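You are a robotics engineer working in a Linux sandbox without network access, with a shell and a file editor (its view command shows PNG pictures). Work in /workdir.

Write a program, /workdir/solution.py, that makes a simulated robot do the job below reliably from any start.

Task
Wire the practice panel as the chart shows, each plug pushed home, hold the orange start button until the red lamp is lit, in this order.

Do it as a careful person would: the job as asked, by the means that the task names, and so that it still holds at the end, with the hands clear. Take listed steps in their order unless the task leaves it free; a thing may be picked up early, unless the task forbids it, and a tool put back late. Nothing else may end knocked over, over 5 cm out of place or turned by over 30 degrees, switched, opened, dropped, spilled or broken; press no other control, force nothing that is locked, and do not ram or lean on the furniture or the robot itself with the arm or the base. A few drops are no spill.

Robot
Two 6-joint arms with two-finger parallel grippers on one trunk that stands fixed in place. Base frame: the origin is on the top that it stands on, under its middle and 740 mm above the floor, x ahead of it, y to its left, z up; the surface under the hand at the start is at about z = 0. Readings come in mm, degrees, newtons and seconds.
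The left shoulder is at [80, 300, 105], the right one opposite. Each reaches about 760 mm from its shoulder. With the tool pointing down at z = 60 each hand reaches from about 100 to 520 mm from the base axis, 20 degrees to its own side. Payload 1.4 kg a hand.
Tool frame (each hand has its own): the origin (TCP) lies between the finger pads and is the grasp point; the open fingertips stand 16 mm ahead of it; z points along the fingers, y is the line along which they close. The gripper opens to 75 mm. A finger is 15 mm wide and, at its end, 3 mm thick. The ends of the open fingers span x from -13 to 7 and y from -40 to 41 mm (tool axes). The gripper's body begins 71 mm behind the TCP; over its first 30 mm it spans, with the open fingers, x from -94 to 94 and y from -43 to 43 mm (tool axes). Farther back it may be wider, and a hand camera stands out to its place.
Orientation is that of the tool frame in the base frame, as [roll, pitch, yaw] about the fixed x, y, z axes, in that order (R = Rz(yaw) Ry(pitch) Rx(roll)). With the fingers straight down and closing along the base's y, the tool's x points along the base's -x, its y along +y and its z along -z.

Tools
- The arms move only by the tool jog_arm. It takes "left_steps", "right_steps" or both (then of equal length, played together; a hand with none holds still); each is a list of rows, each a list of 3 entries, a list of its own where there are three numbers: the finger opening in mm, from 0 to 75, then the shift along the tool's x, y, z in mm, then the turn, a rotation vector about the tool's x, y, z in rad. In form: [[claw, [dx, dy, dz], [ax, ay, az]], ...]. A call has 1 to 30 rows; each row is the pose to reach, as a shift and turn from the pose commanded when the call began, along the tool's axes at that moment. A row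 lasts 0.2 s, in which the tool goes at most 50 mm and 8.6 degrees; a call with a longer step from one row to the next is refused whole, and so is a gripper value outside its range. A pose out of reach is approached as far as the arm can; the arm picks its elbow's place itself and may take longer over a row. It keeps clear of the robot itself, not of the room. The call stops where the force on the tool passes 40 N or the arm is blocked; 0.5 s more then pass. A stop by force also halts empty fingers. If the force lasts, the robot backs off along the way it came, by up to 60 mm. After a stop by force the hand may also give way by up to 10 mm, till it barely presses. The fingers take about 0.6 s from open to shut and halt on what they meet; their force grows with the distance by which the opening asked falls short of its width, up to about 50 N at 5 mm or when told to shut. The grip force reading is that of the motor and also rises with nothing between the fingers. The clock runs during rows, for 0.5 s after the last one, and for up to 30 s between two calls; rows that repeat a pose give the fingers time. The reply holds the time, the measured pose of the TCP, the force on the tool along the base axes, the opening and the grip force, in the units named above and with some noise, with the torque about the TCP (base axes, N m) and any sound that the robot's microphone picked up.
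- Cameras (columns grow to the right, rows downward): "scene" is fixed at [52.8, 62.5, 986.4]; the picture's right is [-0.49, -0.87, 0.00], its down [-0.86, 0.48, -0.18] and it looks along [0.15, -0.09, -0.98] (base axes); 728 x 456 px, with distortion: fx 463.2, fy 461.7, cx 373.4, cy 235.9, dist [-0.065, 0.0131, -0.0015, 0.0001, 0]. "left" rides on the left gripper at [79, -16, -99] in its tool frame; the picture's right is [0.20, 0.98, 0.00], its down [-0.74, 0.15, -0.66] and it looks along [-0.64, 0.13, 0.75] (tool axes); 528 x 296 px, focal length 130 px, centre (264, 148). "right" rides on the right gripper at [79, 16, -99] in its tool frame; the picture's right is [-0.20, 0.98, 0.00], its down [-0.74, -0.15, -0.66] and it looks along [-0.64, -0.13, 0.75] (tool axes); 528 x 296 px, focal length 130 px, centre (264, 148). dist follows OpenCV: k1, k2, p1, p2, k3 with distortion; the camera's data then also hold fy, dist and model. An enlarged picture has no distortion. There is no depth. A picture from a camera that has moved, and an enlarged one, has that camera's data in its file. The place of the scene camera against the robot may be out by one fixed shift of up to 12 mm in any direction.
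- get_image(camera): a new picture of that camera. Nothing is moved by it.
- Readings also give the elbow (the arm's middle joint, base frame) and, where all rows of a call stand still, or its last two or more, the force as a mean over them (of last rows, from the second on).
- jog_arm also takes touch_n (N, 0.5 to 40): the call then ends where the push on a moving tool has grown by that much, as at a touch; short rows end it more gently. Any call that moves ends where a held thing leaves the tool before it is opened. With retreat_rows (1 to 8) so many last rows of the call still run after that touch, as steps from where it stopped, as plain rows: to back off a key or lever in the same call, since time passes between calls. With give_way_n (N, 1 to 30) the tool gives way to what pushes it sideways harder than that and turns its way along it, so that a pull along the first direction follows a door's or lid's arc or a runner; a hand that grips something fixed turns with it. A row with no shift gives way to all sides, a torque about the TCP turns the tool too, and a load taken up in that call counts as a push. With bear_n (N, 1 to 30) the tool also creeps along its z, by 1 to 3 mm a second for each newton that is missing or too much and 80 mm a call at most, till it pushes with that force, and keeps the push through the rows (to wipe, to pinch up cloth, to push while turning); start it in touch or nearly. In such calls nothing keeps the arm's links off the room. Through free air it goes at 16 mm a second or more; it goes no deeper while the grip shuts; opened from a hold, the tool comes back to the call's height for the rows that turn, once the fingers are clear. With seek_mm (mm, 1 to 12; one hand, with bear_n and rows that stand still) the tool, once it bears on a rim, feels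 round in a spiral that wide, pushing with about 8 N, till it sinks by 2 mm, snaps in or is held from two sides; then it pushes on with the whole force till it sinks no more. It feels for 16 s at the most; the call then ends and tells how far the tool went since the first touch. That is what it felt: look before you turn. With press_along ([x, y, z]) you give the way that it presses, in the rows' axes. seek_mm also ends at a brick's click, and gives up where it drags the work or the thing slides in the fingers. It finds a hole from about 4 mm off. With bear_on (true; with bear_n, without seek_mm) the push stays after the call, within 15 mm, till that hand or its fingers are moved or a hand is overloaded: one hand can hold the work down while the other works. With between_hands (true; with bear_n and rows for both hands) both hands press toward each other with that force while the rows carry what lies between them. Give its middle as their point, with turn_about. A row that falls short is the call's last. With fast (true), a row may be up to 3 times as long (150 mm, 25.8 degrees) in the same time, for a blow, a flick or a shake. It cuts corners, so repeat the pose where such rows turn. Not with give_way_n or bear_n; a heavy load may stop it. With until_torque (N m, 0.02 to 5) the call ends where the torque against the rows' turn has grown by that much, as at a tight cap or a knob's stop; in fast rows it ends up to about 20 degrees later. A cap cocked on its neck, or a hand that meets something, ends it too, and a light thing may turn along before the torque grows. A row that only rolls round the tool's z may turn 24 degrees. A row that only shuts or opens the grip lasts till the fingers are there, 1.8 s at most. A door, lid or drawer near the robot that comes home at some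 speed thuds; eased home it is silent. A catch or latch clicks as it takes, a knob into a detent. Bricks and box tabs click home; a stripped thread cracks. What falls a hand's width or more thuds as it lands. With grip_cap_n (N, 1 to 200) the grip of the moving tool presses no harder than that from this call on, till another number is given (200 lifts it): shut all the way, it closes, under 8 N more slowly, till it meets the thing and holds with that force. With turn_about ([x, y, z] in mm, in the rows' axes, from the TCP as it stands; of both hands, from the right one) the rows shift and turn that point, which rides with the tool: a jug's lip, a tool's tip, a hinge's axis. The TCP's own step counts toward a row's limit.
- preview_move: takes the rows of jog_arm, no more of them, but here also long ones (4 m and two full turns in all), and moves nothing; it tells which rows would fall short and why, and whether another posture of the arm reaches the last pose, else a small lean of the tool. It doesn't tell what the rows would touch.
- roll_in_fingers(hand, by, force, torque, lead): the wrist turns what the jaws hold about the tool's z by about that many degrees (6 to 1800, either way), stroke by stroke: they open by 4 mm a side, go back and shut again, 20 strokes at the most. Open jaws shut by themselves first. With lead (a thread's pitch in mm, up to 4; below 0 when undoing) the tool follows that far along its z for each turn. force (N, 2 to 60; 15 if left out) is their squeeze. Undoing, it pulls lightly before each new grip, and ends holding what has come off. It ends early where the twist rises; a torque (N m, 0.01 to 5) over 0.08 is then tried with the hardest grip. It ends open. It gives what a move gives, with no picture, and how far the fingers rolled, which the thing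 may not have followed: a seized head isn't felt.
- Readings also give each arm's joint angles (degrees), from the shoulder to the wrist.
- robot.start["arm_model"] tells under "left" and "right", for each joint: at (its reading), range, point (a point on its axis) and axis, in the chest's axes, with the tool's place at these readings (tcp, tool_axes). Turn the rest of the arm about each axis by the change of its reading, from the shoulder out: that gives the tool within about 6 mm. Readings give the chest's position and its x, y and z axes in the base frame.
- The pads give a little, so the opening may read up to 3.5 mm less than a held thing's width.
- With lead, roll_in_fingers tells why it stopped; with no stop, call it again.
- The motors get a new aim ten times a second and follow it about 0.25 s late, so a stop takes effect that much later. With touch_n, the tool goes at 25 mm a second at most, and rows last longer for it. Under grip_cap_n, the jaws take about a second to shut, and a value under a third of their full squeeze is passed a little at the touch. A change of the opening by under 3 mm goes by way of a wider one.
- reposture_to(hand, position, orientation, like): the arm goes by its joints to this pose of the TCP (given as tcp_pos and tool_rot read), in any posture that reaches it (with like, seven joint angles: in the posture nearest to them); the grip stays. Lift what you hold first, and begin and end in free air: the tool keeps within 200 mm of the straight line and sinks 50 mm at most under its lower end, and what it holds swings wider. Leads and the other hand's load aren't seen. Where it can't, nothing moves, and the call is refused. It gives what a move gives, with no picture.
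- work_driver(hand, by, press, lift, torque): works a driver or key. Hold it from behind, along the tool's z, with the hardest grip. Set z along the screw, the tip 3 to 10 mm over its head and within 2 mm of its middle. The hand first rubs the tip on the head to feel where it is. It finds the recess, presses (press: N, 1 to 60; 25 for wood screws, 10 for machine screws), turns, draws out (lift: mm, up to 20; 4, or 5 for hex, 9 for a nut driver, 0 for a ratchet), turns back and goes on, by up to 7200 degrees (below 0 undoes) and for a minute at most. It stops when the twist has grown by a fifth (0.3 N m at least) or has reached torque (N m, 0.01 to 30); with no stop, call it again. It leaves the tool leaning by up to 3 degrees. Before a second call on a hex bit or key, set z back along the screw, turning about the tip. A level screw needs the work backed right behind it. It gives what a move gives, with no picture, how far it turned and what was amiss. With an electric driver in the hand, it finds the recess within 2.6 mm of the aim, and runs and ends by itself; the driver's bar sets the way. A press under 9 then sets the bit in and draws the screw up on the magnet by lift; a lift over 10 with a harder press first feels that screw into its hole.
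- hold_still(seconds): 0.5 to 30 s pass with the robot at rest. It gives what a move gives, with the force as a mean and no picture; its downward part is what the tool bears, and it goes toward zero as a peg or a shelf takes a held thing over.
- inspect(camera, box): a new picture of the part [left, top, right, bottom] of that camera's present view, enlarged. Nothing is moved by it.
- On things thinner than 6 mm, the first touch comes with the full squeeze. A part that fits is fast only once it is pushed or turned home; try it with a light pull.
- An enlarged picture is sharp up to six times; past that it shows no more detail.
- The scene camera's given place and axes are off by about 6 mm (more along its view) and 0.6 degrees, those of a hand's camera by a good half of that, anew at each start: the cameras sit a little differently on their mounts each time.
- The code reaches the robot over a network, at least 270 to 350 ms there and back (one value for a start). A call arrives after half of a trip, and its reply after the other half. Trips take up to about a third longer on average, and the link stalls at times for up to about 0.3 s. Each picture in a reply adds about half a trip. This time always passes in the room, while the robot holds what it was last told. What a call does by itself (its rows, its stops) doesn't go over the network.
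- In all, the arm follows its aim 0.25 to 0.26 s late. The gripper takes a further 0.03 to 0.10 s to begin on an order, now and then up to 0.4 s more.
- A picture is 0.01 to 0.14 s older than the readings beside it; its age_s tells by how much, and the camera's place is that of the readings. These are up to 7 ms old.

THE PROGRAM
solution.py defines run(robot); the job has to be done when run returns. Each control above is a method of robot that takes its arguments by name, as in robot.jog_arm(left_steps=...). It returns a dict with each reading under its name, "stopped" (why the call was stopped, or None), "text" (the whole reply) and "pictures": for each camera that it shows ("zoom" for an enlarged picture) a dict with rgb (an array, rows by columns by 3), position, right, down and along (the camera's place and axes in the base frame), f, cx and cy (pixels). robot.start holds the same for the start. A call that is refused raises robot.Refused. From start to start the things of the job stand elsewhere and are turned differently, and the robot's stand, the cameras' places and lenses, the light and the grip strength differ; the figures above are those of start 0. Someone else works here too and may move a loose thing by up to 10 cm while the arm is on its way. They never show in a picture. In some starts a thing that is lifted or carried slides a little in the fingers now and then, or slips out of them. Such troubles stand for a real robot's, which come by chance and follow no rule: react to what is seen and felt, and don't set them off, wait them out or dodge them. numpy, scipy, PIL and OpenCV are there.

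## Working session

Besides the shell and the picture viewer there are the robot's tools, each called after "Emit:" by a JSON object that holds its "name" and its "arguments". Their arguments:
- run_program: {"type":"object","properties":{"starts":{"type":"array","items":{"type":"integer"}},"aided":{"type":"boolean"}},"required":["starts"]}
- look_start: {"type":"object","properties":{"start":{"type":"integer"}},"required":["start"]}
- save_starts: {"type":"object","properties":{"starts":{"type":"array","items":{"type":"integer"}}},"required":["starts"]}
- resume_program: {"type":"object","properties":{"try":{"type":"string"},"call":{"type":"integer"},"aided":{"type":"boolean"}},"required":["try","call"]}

Start 0 reads:
time: 0.0
left_tcp_pos: [396.9, 294.1, 115.3]
left_tool_rot: [-179.3, -0.7, -180.0]
left_contact_force: [0.2, -0.2, -0.2]
left_torque: [-0.04, -0.01, -0.01]
left_finger_gap: 75.0
left_grasp_force: 0.1
left_joint angles: [0.5, 25.0, 0.0, 76.2, 79.4, 89.3, 0.6]
left_elbow: [195.9, 300.5, 343.5]
right_tcp_pos: [397.5, -294.1, 120.7]
right_tool_rot: [179.3, -1.4, -180.0]
right_contact_force: [0.5, -0.3, -2.1]
right_torque: [0.03, -0.02, 0.03]
right_finger_gap: 75.1
right_grasp_force: 0.1
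right_joint angles: [0.6, 26.1, 0.0, 73.7, 81.6, 89.2, 0.6]
right_elbow: [197.0, -300.6, 342.6]
chest position: [0.1, -0.1, 104.9]
chest axes: [[1.0, 0.0, 0.0], [0.0, 1.0, 0.0], [0.0, 0.0, 1.0]]
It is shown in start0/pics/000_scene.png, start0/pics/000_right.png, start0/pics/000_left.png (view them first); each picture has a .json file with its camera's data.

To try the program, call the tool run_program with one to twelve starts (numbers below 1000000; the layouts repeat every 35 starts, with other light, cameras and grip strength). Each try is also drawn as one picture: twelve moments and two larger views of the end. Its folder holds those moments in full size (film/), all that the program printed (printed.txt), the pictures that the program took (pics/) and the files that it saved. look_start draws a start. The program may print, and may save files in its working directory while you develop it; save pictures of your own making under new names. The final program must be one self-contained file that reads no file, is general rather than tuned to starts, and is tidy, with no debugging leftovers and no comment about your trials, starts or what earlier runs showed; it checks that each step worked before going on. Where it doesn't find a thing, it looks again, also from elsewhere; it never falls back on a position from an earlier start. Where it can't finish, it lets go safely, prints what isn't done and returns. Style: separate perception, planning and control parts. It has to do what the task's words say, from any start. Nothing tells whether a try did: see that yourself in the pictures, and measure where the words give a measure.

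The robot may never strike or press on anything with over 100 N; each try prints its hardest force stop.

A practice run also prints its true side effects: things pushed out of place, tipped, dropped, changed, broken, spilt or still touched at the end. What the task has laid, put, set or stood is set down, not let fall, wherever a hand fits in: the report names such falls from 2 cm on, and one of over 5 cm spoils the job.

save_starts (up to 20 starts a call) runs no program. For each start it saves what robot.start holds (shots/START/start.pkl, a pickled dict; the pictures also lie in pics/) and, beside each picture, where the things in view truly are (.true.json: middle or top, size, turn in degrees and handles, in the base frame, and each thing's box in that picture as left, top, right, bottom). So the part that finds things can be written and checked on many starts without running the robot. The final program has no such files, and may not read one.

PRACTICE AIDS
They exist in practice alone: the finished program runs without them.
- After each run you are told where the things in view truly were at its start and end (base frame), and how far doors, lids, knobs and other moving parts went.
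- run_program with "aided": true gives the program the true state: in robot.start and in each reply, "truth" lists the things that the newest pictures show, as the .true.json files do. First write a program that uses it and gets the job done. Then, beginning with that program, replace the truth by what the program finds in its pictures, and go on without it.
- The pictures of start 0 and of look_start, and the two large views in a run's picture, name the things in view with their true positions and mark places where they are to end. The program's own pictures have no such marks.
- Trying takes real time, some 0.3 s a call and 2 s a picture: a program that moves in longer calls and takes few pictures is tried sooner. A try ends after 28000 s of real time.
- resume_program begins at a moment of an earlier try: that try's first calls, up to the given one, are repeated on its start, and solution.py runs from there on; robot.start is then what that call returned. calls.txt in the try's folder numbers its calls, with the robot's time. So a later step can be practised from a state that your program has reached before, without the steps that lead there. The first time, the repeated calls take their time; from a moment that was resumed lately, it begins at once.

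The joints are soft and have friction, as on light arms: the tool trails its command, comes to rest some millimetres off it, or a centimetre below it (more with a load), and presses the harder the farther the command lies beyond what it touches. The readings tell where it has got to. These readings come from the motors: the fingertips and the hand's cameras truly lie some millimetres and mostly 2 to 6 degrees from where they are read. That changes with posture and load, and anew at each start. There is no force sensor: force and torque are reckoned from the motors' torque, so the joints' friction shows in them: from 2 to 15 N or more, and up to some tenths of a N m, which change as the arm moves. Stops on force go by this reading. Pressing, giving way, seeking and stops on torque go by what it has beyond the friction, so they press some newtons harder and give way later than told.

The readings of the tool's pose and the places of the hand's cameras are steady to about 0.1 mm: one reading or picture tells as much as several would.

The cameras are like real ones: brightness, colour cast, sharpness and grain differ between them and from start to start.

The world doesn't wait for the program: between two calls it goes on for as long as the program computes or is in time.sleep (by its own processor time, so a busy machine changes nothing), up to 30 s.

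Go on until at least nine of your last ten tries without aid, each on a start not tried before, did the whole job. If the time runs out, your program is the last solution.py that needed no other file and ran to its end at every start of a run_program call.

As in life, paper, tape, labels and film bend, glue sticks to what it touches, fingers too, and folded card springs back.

```bash
cd /workdir; ls -laR . | head -50; cat start0/pics/*.json; nproc; python3 -c "import cv2, scipy, numpy; print(cv2.__version__, scipy.__version__, numpy.__version__)"
```

```text
.:
total 16
drwxr-xr-x  4 agent agent 4096 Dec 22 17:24 .
drwxr-xr-x 22 root  root  4096 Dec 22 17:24 ..
drwxr-xr-x  2 agent agent 4096 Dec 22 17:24 pics
drwxr-xr-x  3 agent agent 4096 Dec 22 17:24 start0

./pics:
total 8
drwxr-xr-x 2 agent agent 4096 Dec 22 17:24 .
drwxr-xr-x 4 agent agent 4096 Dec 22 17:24 ..

./start0:
total 12
drwxr-xr-x 3 agent agent 4096 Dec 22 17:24 .
drwxr-xr-x 4 agent agent 4096 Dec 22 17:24 ..
drwxr-xr-x 2 agent agent 4096 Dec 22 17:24 pics

./start0/pics:
total 908
drwxr-xr-x 2 agent agent   4096 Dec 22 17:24 .
drwxr-xr-x 3 agent agent   4096 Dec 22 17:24 ..
-rw-r--r-- 1 agent agent    194 Jan  1  1970 000_left.json
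-rw-r--r-- 1 agent agent 225636 Jan  1  1970 000_left.png
-rw-r--r-- 1 agent agent    197 Jan  1  1970 000_right.json
-rw-r--r-- 1 agent agent 198941 Jan  1  1970 000_right.png
-rw-r--r-- 1 agent agent    272 Jan  1  1970 000_scene.json
-rw-r--r-- 1 agent agent 476310 Jan  1  1970 000_scene.png
{"position": [319.3, 279.3, 216.3], "right": [-0.2041, 0.9789, -0.008], "down": [0.7455, 0.1607, 0.6468], "along": [0.6345, 0.126, -0.7625], "f": 129.7, "cx": 264.0, "cy": 148.0, "age_s": 0.036}{"position": [321.5, -278.5, 222.4], "right": [0.2029, 0.9792, 0.0101], "down": [0.7538, -0.1628, 0.6366], "along": [0.6251, -0.1215, -0.7711], "f": 129.7, "cx": 264.0, "cy": 148.0, "age_s": 0.043}{"position": [52.8, 62.5, 986.4], "right": [-0.4853, -0.8743, 0.0], "down": [-0.8605, 0.4777, -0.1771], "along": [0.1548, -0.0859, -0.9842], "f": 463.2, "cx": 373.4, "cy": 235.9, "fy": 461.7, "dist": [-0.065, 0.0131, -0.0015, 0.0001, 0], "model": "radial", "age_s": 0.108}2
4.12.0 1.16.1 2.3.5
```

View /workdir/start0/pics/000_scene.png

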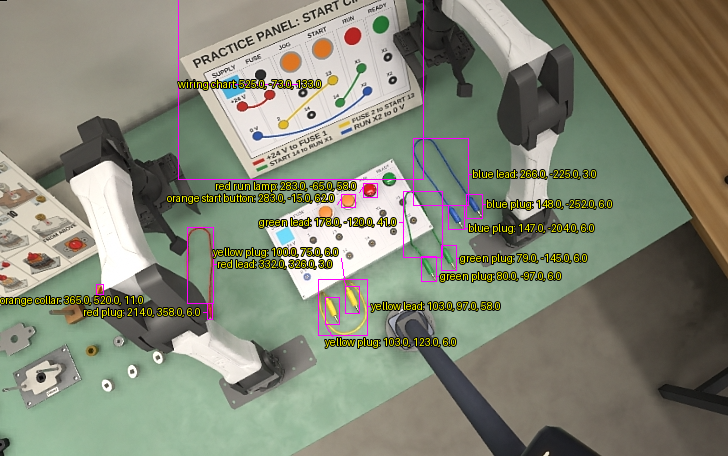

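View /workdir/start0/pics/000_right.png

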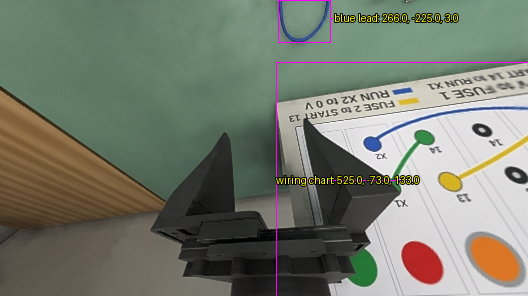

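View /workdir/start0/pics/000_left.png

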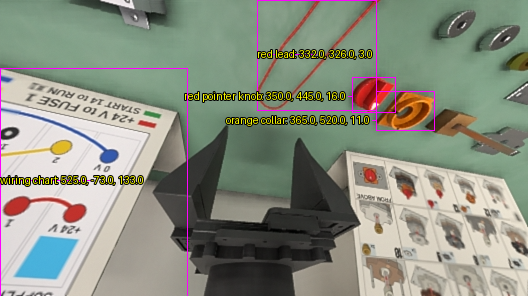

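Emit:
{"name": "save_starts", "arguments": {"starts": [0,1,2,3,4,5,6,7,8,9,10,11,12,13,14,15,16,17,18,19]}}

```text
shots/0: start.pkl, pics/000_scene.true.json, pics/000_right.true.json, pics/000_left.true.json
shots/1: start.pkl, pics/000_scene.true.json, pics/000_right.true.json, pics/000_left.true.json
shots/2: start.pkl, pics/000_scene.true.json, pics/000_right.true.json, pics/000_left.true.json
shots/3: start.pkl, pics/000_scene.true.json, pics/000_right.true.json, pics/000_left.true.json
shots/4: start.pkl, pics/000_scene.true.json, pics/000_right.true.json, pics/000_left.true.json
shots/5: start.pkl, pics/000_scene.true.json, pics/000_right.true.json, pics/000_left.true.json
shots/6: start.pkl, pics/000_scene.true.json, pics/000_right.true.json, pics/000_left.true.json
shots/7: start.pkl, pics/000_scene.true.json, pics/000_right.true.json, pics/000_left.true.json
shots/8: start.pkl, pics/000_scene.true.json, pics/000_right.true.json, pics/000_left.true.json
shots/9: start.pkl, pics/000_scene.true.json, pics/000_right.true.json, pics/000_left.true.json
shots/10: start.pkl, pics/000_scene.true.json, pics/000_right.true.json, pics/000_left.true.json
shots/11: start.pkl, pics/000_scene.true.json, pics/000_right.true.json, pics/000_left.true.json
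shots/12: start.pkl, pics/000_scene.true.json, pics/000_right.true.json, pics/000_left.true.json
shots/13: start.pkl, pics/000_scene.true.json, pics/000_right.true.json, pics/000_left.true.json
shots/14: start.pkl, pics/000_scene.true.json, pics/000_right.true.json, pics/000_left.true.json
shots/15: start.pkl, pics/000_scene.true.json, pics/000_right.true.json, pics/000_left.true.json
shots/16: start.pkl, pics/000_scene.true.json, pics/000_right.true.json, pics/000_left.true.json
shots/17: start.pkl, pics/000_scene.true.json, pics/000_right.true.json, pics/000_left.true.json
shots/18: start.pkl, pics/000_scene.true.json, pics/000_right.true.json, pics/000_left.true.json
shots/19: start.pkl, pics/000_scene.true.json, pics/000_right.true.json, pics/000_left.true.json
```

```bash
cd /workdir; ls shots/0/pics; python3 -c "
import json,pickle
for c in ['scene','left','right']:
    d=json.load(open('shots/0/pics/000_%s.true.json'%c))
    print(c)
    if isinstance(d,list):
        for t in d: print(t)
    else: print(json.dumps(d))
s=pickle.load(open('shots/0/start.pkl','rb'))
for k,v in s.items():
    if k!='pictures': print(k,':',v)
for k,v in s['pictures'].items():
    print(k,{a:(b if a!='rgb' else b.shape) for a,b in v.items()})
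"
```

```text
000_left.json
000_left.png
000_left.true.json
000_right.json
000_right.png
000_right.true.json
000_scene.json
000_scene.png
000_scene.true.json
scene
{"time_s": 0.0, "things": [{"name": "red lead", "centre": [332.0, 326.0, 3.0], "corners": [[243.0, 344.0, 6.0], [388.0, 280.0, 2.0], [405.0, 310.0, 2.0], [264.0, 387.0, 6.0]], "top_z": 6.0, "box": [187, 227, 213, 303]}, {"name": "red plug", "centre": [214.0, 358.0, 6.0], "size": [12.0, 12.0, 52.0], "yaw": -116.0, "tilt": 90, "foot_top_z": [0.0, 12.0], "box": [207, 303, 212, 319]}, {"name": "yellow lead", "centre": [103.0, 97.0, 58.0], "corners": [[59.0, 128.0, 88.0], [58.0, 70.0, 88.0], [147.0, 67.0, 24.0], [148.0, 125.0, 22.0]], "top_z": 92.0, "box": [318, 279, 367, 335]}, {"name": "yellow plug", "centre": [103.0, 123.0, 6.0], "size": [12.0, 12.0, 52.0], "yaw": -93.0, "tilt": 90, "foot_top_z": [0.0, 12.0], "box": [325, 297, 339, 324]}, {"name": "yellow plug", "centre": [100.0, 75.0, 6.0], "size": [12.0, 12.0, 52.0], "yaw": -93.0, "tilt": 90, "foot_top_z": [0.0, 12.0], "box": [345, 286, 359, 313]}, {"name": "green lead", "centre": [178.0, -120.0, 41.0], "corners": [[111.0, -145.0, 6.0], [233.0, -143.0, 49.0], [229.0, -117.0, 84.0], [112.0, -97.0, 6.0]], "top_z": 91.0, "box": [403, 191, 442, 257]}, {"name": "green plug", "centre": [80.0, -97.0, 6.0], "size": [12.0, 12.0, 52.0], "yaw": -90.0, "tilt": 90, "foot_top_z": [0.0, 12.0], "box": [421, 256, 436, 281]}, {"name": "green plug", "centre": [79.0, -145.0, 6.0], "size": [12.0, 12.0, 52.0], "yaw": -90.0, "tilt": 90, "foot_top_z": [0.0, 12.0], "box": [441, 245, 456, 270]}, {"name": "blue lead", "centre": [266.0, -225.0, 3.0], "corners": [[179.0, -203.0, 6.0], [180.0, -251.0, 6.0], [336.0, -244.0, 2.0], [333.0, -205.0, 2.0]], "top_z": 6.0, "box": [413, 138, 468,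 205]}, {"name": "blue plug", "centre": [147.0, -204.0, 6.0], "size": [12.0, 12.0, 52.0], "yaw": -88.0, "tilt": 90, "foot_top_z": [0.0, 12.0], "box": [448, 205, 464, 229]}, {"name": "blue plug", "centre": [148.0, -252.0, 6.0], "size": [12.0, 12.0, 52.0], "yaw": -88.0, "tilt": 90, "foot_top_z": [0.0, 12.0], "box": [466, 194, 482, 218]}, {"name": "orange start button", "centre": [283.0, -15.0, 62.0], "moves": "slides", "axis": [0.0, 0.0, -1.0], "now": -0.0, "shut_open": [0.0, 4.0], "box": [341, 194, 355, 207]}, {"name": "red run lamp", "centre": [283.0, -65.0, 58.0], "size": [29.0, 29.0, 12.0], "yaw": -90.0, "tilt": 0, "foot_top_z": [52.0, 64.0], "box": [363, 183, 377, 197]}, {"name": "red pointer knob", "centre": [350.0, 445.0, 16.0], "size": [43.0, 43.0, 31.0], "yaw": -90.0, "tilt": 0, "foot_top_z": [0.0, 31.0]}, {"name": "wiring chart", "centre": [525.0, -73.0, 133.0], "size": [420.0, 193.0, 265.0], "yaw": -94.0, "tilt": 0, "foot_top_z": [0.0, 265.0], "box": [178, -8, 423, 179]}, {"name": "orange collar", "centre": [365.0, 520.0, 11.0], "size": [52.0, 56.0, 21.0], "yaw": -90.0, "tilt": 0, "foot_top_z": [0.0, 21.0], "box": [96, 284, 103, 294]}]}
left
{"time_s": 0.0, "things": [{"name": "red lead", "centre": [332.0, 326.0, 3.0], "corners": [[243.0, 344.0, 6.0], [388.0, 280.0, 2.0], [405.0, 310.0, 2.0], [264.0, 387.0, 6.0]], "top_z": 6.0, "box": [257, 0, 376, 110]}, {"name": "red plug", "centre": [214.0, 358.0, 6.0], "size": [12.0, 12.0, 52.0], "yaw": -116.0, "tilt": 90, "foot_top_z": [0.0, 12.0]}, {"name": "yellow lead", "centre": [103.0, 97.0, 58.0], "corners": [[59.0, 128.0, 88.0], [58.0, 70.0, 88.0], [147.0, 67.0, 24.0], [148.0, 125.0, 22.0]], "top_z": 92.0}, {"name": "yellow plug", "centre": [103.0, 123.0, 6.0], "size": [12.0, 12.0, 52.0], "yaw": -93.0, "tilt": 90, "foot_top_z":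 [0.0, 12.0]}, {"name": "yellow plug", "centre": [100.0, 75.0, 6.0], "size": [12.0, 12.0, 52.0], "yaw": -93.0, "tilt": 90, "foot_top_z": [0.0, 12.0]}, {"name": "green lead", "centre": [178.0, -120.0, 41.0], "corners": [[111.0, -145.0, 6.0], [233.0, -143.0, 49.0], [229.0, -117.0, 84.0], [112.0, -97.0, 6.0]], "top_z": 91.0}, {"name": "green plug", "centre": [80.0, -97.0, 6.0], "size": [12.0, 12.0, 52.0], "yaw": -90.0, "tilt": 90, "foot_top_z": [0.0, 12.0]}, {"name": "green plug", "centre": [79.0, -145.0, 6.0], "size": [12.0, 12.0, 52.0], "yaw": -90.0, "tilt": 90, "foot_top_z": [0.0, 12.0]}, {"name": "blue lead", "centre": [266.0, -225.0, 3.0], "corners": [[179.0, -203.0, 6.0], [180.0, -251.0, 6.0], [336.0, -244.0, 2.0], [333.0, -205.0, 2.0]], "top_z": 6.0}, {"name": "blue plug", "centre": [147.0, -204.0, 6.0], "size": [12.0, 12.0, 52.0], "yaw": -88.0, "tilt": 90, "foot_top_z": [0.0, 12.0]}, {"name": "blue plug", "centre": [148.0, -252.0, 6.0], "size": [12.0, 12.0, 52.0], "yaw": -88.0, "tilt": 90, "foot_top_z": [0.0, 12.0]}, {"name": "orange start button", "centre": [283.0, -15.0, 62.0], "moves": "slides", "axis": [0.0, 0.0, -1.0], "now": -0.0, "shut_open": [0.0, 4.0]}, {"name": "red run lamp", "centre": [283.0, -65.0, 58.0], "size": [29.0, 29.0, 12.0], "yaw": -90.0, "tilt": 0, "foot_top_z": [52.0, 64.0]}, {"name": "red pointer knob", "centre": [350.0, 445.0, 16.0], "size": [43.0, 43.0, 31.0], "yaw": -90.0, "tilt": 0, "foot_top_z": [0.0, 31.0], "box": [352, 77, 395, 112]}, {"name": "wiring chart", "centre": [525.0, -73.0, 133.0], "size": [420.0, 193.0, 265.0], "yaw": -94.0, "tilt": 0, "foot_top_z": [0.0, 265.0], "box": [0, 68, 187, 296]}, {"name": "orange collar", "centre": [365.0, 520.0, 11.0], "size": [52.0, 56.0, 21.0], "yaw": -90.0, "tilt": 0, "foot_top_z": [0.0, 21.0],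 "box": [376, 91, 434, 130]}]}
right
{"time_s": 0.0, "things": [{"name": "red lead", "centre": [332.0, 326.0, 3.0], "corners": [[243.0, 344.0, 6.0], [388.0, 280.0, 2.0], [405.0, 310.0, 2.0], [264.0, 387.0, 6.0]], "top_z": 6.0}, {"name": "red plug", "centre": [214.0, 358.0, 6.0], "size": [12.0, 12.0, 52.0], "yaw": -116.0, "tilt": 90, "foot_top_z": [0.0, 12.0]}, {"name": "yellow lead", "centre": [103.0, 97.0, 58.0], "corners": [[59.0, 128.0, 88.0], [58.0, 70.0, 88.0], [147.0, 67.0, 24.0], [148.0, 125.0, 22.0]], "top_z": 92.0}, {"name": "yellow plug", "centre": [103.0, 123.0, 6.0], "size": [12.0, 12.0, 52.0], "yaw": -93.0, "tilt": 90, "foot_top_z": [0.0, 12.0]}, {"name": "yellow plug", "centre": [100.0, 75.0, 6.0], "size": [12.0, 12.0, 52.0], "yaw": -93.0, "tilt": 90, "foot_top_z": [0.0, 12.0]}, {"name": "green lead", "centre": [178.0, -120.0, 41.0], "corners": [[111.0, -145.0, 6.0], [233.0, -143.0, 49.0], [229.0, -117.0, 84.0], [112.0, -97.0, 6.0]], "top_z": 91.0}, {"name": "green plug", "centre": [80.0, -97.0, 6.0], "size": [12.0, 12.0, 52.0], "yaw": -90.0, "tilt": 90, "foot_top_z": [0.0, 12.0]}, {"name": "green plug", "centre": [79.0, -145.0, 6.0], "size": [12.0, 12.0, 52.0], "yaw": -90.0, "tilt": 90, "foot_top_z": [0.0, 12.0]}, {"name": "blue lead", "centre": [266.0, -225.0, 3.0], "corners": [[179.0, -203.0, 6.0], [180.0, -251.0, 6.0], [336.0, -244.0, 2.0], [333.0, -205.0, 2.0]], "top_z": 6.0, "box": [278, 0, 330, 42]}, {"name": "blue plug", "centre": [147.0, -204.0, 6.0], "size": [12.0, 12.0, 52.0], "yaw": -88.0, "tilt": 90, "foot_top_z": [0.0, 12.0]}, {"name": "blue plug", "centre": [148.0, -252.0, 6.0], "size": [12.0, 12.0, 52.0], "yaw": -88.0, "tilt": 90, "foot_top_z": [0.0, 12.0]}, {"name": "orange start button", "centre": [283.0, -15.0, 62.0], "moves": "slides", "axis":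 [0.0, 0.0, -1.0], "now": -0.0, "shut_open": [0.0, 4.0]}, {"name": "red run lamp", "centre": [283.0, -65.0, 58.0], "size": [29.0, 29.0, 12.0], "yaw": -90.0, "tilt": 0, "foot_top_z": [52.0, 64.0]}, {"name": "red pointer knob", "centre": [350.0, 445.0, 16.0], "size": [43.0, 43.0, 31.0], "yaw": -90.0, "tilt": 0, "foot_top_z": [0.0, 31.0]}, {"name": "wiring chart", "centre": [525.0, -73.0, 133.0], "size": [420.0, 193.0, 265.0], "yaw": -94.0, "tilt": 0, "foot_top_z": [0.0, 265.0], "box": [276, 62, 528, 296]}, {"name": "orange collar", "centre": [365.0, 520.0, 11.0], "size": [52.0, 56.0, 21.0], "yaw": -90.0, "tilt": 0, "foot_top_z": [0.0, 21.0]}]}
stopped : None
text : time: 0.0
left_tcp_pos: [396.9, 294.1, 115.3]
left_tool_rot: [-179.3, -0.7, -180.0]
left_contact_force: [0.2, -0.2, -0.2]
left_torque: [-0.04, -0.01, -0.01]
left_finger_gap: 75.0
left_grasp_force: 0.1
left_joint angles: [0.5, 25.0, 0.0, 76.2, 79.4, 89.3, 0.6]
left_elbow: [195.9, 300.5, 343.5]
right_tcp_pos: [397.5, -294.1, 120.7]
right_tool_rot: [179.3, -1.4, -180.0]
right_contact_force: [0.5, -0.3, -2.1]
right_torque: [0.03, -0.02, 0.03]
right_finger_gap: 75.1
right_grasp_force: 0.1
right_joint angles: [0.6, 26.1, 0.0, 73.7, 81.6, 89.2, 0.6]
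right_elbow: [197.0, -300.6, 342.6]
chest position: [0.1, -0.1, 104.9]
chest axes: [[1.0, 0.0, 0.0], [0.0, 1.0, 0.0], [0.0, 0.0, 1.0]]
time : 0.0
left_tcp_pos : [396.9, 294.1, 115.3]
left_tool_rot : [-179.3, -0.7, -180.0]
left_contact_force : [0.2, -0.2, -0.2]
left_torque : [-0.04, -0.01, -0.01]
left_finger_gap : 75.0
left_grasp_force : 0.1
left_joint angles : [0.5, 25.0, 0.0, 76.2, 79.4, 89.3, 0.6]
left_elbow : [195.9, 300.5, 343.5]
right_tcp_pos : [397.5, -294.1, 120.7]
right_tool_rot : [179.3, -1.4, -180.0]
right_contact_force : [0.5, -0.3, -2.1]
right_torque : [0.03, -0.02, 0.03]
right_finger_gap : 75.1
right_grasp_force : 0.1
right_joint angles : [0.6, 26.1, 0.0, 73.7, 81.6, 89.2, 0.6]
right_elbow : [197.0, -300.6, 342.6]
chest position : [0.1, -0.1, 104.9]
chest axes : [[1.0, 0.0, 0.0], [0.0, 1.0, 0.0], [0.0, 0.0, 1.0]]
arm_model : {'left': {'at': [0.54, 25.04, 0.0, 76.22, 79.41, 89.27, 0.58], 'range': [[-148.0, 173.0], [-88.0, 118.0], [0.0, 0.0], [2.0, 175.0], [-88.0, 88.0], [2.0, 178.0], [-118.0, 118.0]], 'point': [[60.0, 300.0, -40.9], [80.0, 299.8, 0.0], [80.0, 299.8, 0.0], [191.7, 298.7, 239.2], [443.7, 296.3, 250.2], [482.3, 296.0, 175.8], [442.4, 295.9, 140.9]], 'axis': [[0.0, 0.0, -1.0], [0.0095, 1.0, 0.0], [0.0, 0.0, 0.0], [0.0095, 1.0, 0.0], [0.0095, 1.0, 0.0], [0.9999, -0.0095, -0.0117], [0.0119, 0.0126, 0.9999]], 'slides': [False, False, False, False, False, False, False], 'tcp': [396.9, 294.2, 10.5], 'tool_axes': [[-0.9999, -0.0006, 0.0119], [-0.0007, 0.9999, -0.0126], [-0.0119, -0.0126, -0.9999]]}, 'right': {'at': [0.55, 26.05, 0.0, 73.7, 81.64, 89.24, 0.57], 'range': [[-148.0, 173.0], [-88.0, 118.0], [0.0, 0.0], [2.0, 175.0], [-88.0, 88.0], [2.0, 178.0], [-118.0, 118.0]], 'point': [[60.0, -300.0, -40.9], [80.0, -299.8, 0.0], [80.0, -299.8, 0.0], [195.9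, -298.7, 237.2], [447.6, -296.2, 254.8], [485.2, -295.9, 179.9], [444.9, -295.8, 145.6]], 'axis': [[0.0, 0.0, 1.0], [-0.0096, 1.0, 0.0], [0.0, 0.0, 0.0], [-0.0096, 1.0, 0.0], [-0.0096, 1.0, 0.0], [-0.9997, -0.0096, 0.0243], [-0.0244, 0.013, -0.9996]], 'slides': [False, False, False, False, False, False, False], 'tcp': [397.7, -294.1, 15.7], 'tool_axes': [[-0.9997, 0.0003, 0.0245], [0.0006, 0.9999, 0.013], [-0.0244, 0.013, -0.9996]]}}
scene {'position': array([ 52.8,  62.5, 986.4]), 'right': array([-0.4853, -0.8743,  0.    ]), 'down': array([-0.8605,  0.4777, -0.1771]), 'along': array([ 0.1548, -0.0859, -0.9842]), 'f': 463.2, 'cx': 373.4, 'cy': 235.9, 'fy': 461.7, 'dist': array([-0.065 ,  0.0131, -0.0015,  0.0001,  0.    ]), 'model': 'radial', 'age_s': 0.108, 'rgb': (456, 728, 3)}
right {'position': array([ 321.5, -278.5,  222.4]), 'right': array([0.2029, 0.9792, 0.0101]), 'down': array([ 0.7538, -0.1628,  0.6366]), 'along': array([ 0.6251, -0.1215, -0.7711]), 'f': 129.7, 'cx': 264.0, 'cy': 148.0, 'age_s': 0.043, 'rgb': (296, 528, 3)}
left {'position': array([319.3, 279.3, 216.3]), 'right': array([-0.2041,  0.9789, -0.008 ]), 'down': array([0.7455, 0.1607, 0.6468]), 'along': array([ 0.6345,  0.126 , -0.7625]), 'f': 129.7, 'cx': 264.0, 'cy': 148.0, 'age_s': 0.036, 'rgb': (296, 528, 3)}
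```

Emit:
{"name": "save_starts", "arguments": {"starts": [20,21,22,23,24,25,26,27,28,29,30,31,32,33,34]}}

```text
shots/20: start.pkl, pics/000_scene.true.json, pics/000_right.true.json, pics/000_left.true.json
shots/21: start.pkl, pics/000_scene.true.json, pics/000_right.true.json, pics/000_left.true.json
shots/22: start.pkl, pics/000_scene.true.json, pics/000_right.true.json, pics/000_left.true.json
shots/23: start.pkl, pics/000_scene.true.json, pics/000_right.true.json, pics/000_left.true.json
shots/24: start.pkl, pics/000_scene.true.json, pics/000_right.true.json, pics/000_left.true.json
shots/25: start.pkl, pics/000_scene.true.json, pics/000_right.true.json, pics/000_left.true.json
shots/26: start.pkl, pics/000_scene.true.json, pics/000_right.true.json, pics/000_left.true.json
shots/27: start.pkl, pics/000_scene.true.json, pics/000_right.true.json, pics/000_left.true.json
shots/28: start.pkl, pics/000_scene.true.json, pics/000_right.true.json, pics/000_left.true.json
shots/29: start.pkl, pics/000_scene.true.json, pics/000_right.true.json, pics/000_left.true.json
shots/30: start.pkl, pics/000_scene.true.json, pics/000_right.true.json, pics/000_left.true.json
shots/31: start.pkl, pics/000_scene.true.json, pics/000_right.true.json, pics/000_left.true.json
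shots/32: start.pkl, pics/000_scene.true.json, pics/000_right.true.json, pics/000_left.true.json
shots/33: start.pkl, pics/000_scene.true.json, pics/000_right.true.json, pics/000_left.true.json
shots/34: start.pkl, pics/000_scene.true.json, pics/000_right.true.json, pics/000_left.true.json
```

```bash
cd /workdir; mkdir -p dev; cat > dev/sheet.py <<'E'
import pickle,cv2,numpy as np
for g in range(0,35,6):
    ims=[]
    for s in range(g,g+6):
        if s<35:
            im=pickle.load(open(f'shots/{s}/start.pkl','rb'))['pictures']['scene']['rgb'][:,:,::-1].copy()
            cv2.putText(im,str(s),(5,25),0,0.9,(0,255,255),2)
        else: im=np.zeros((456,728,3),np.uint8)
        ims.append(im)
    cv2.imwrite(f'dev/sheet{g//6}.png',np.vstack([np.hstack(ims[i:i+2]) for i in (0,2,4)]))
E
python3 dev/sheet.py
```

```text
(no output)
```

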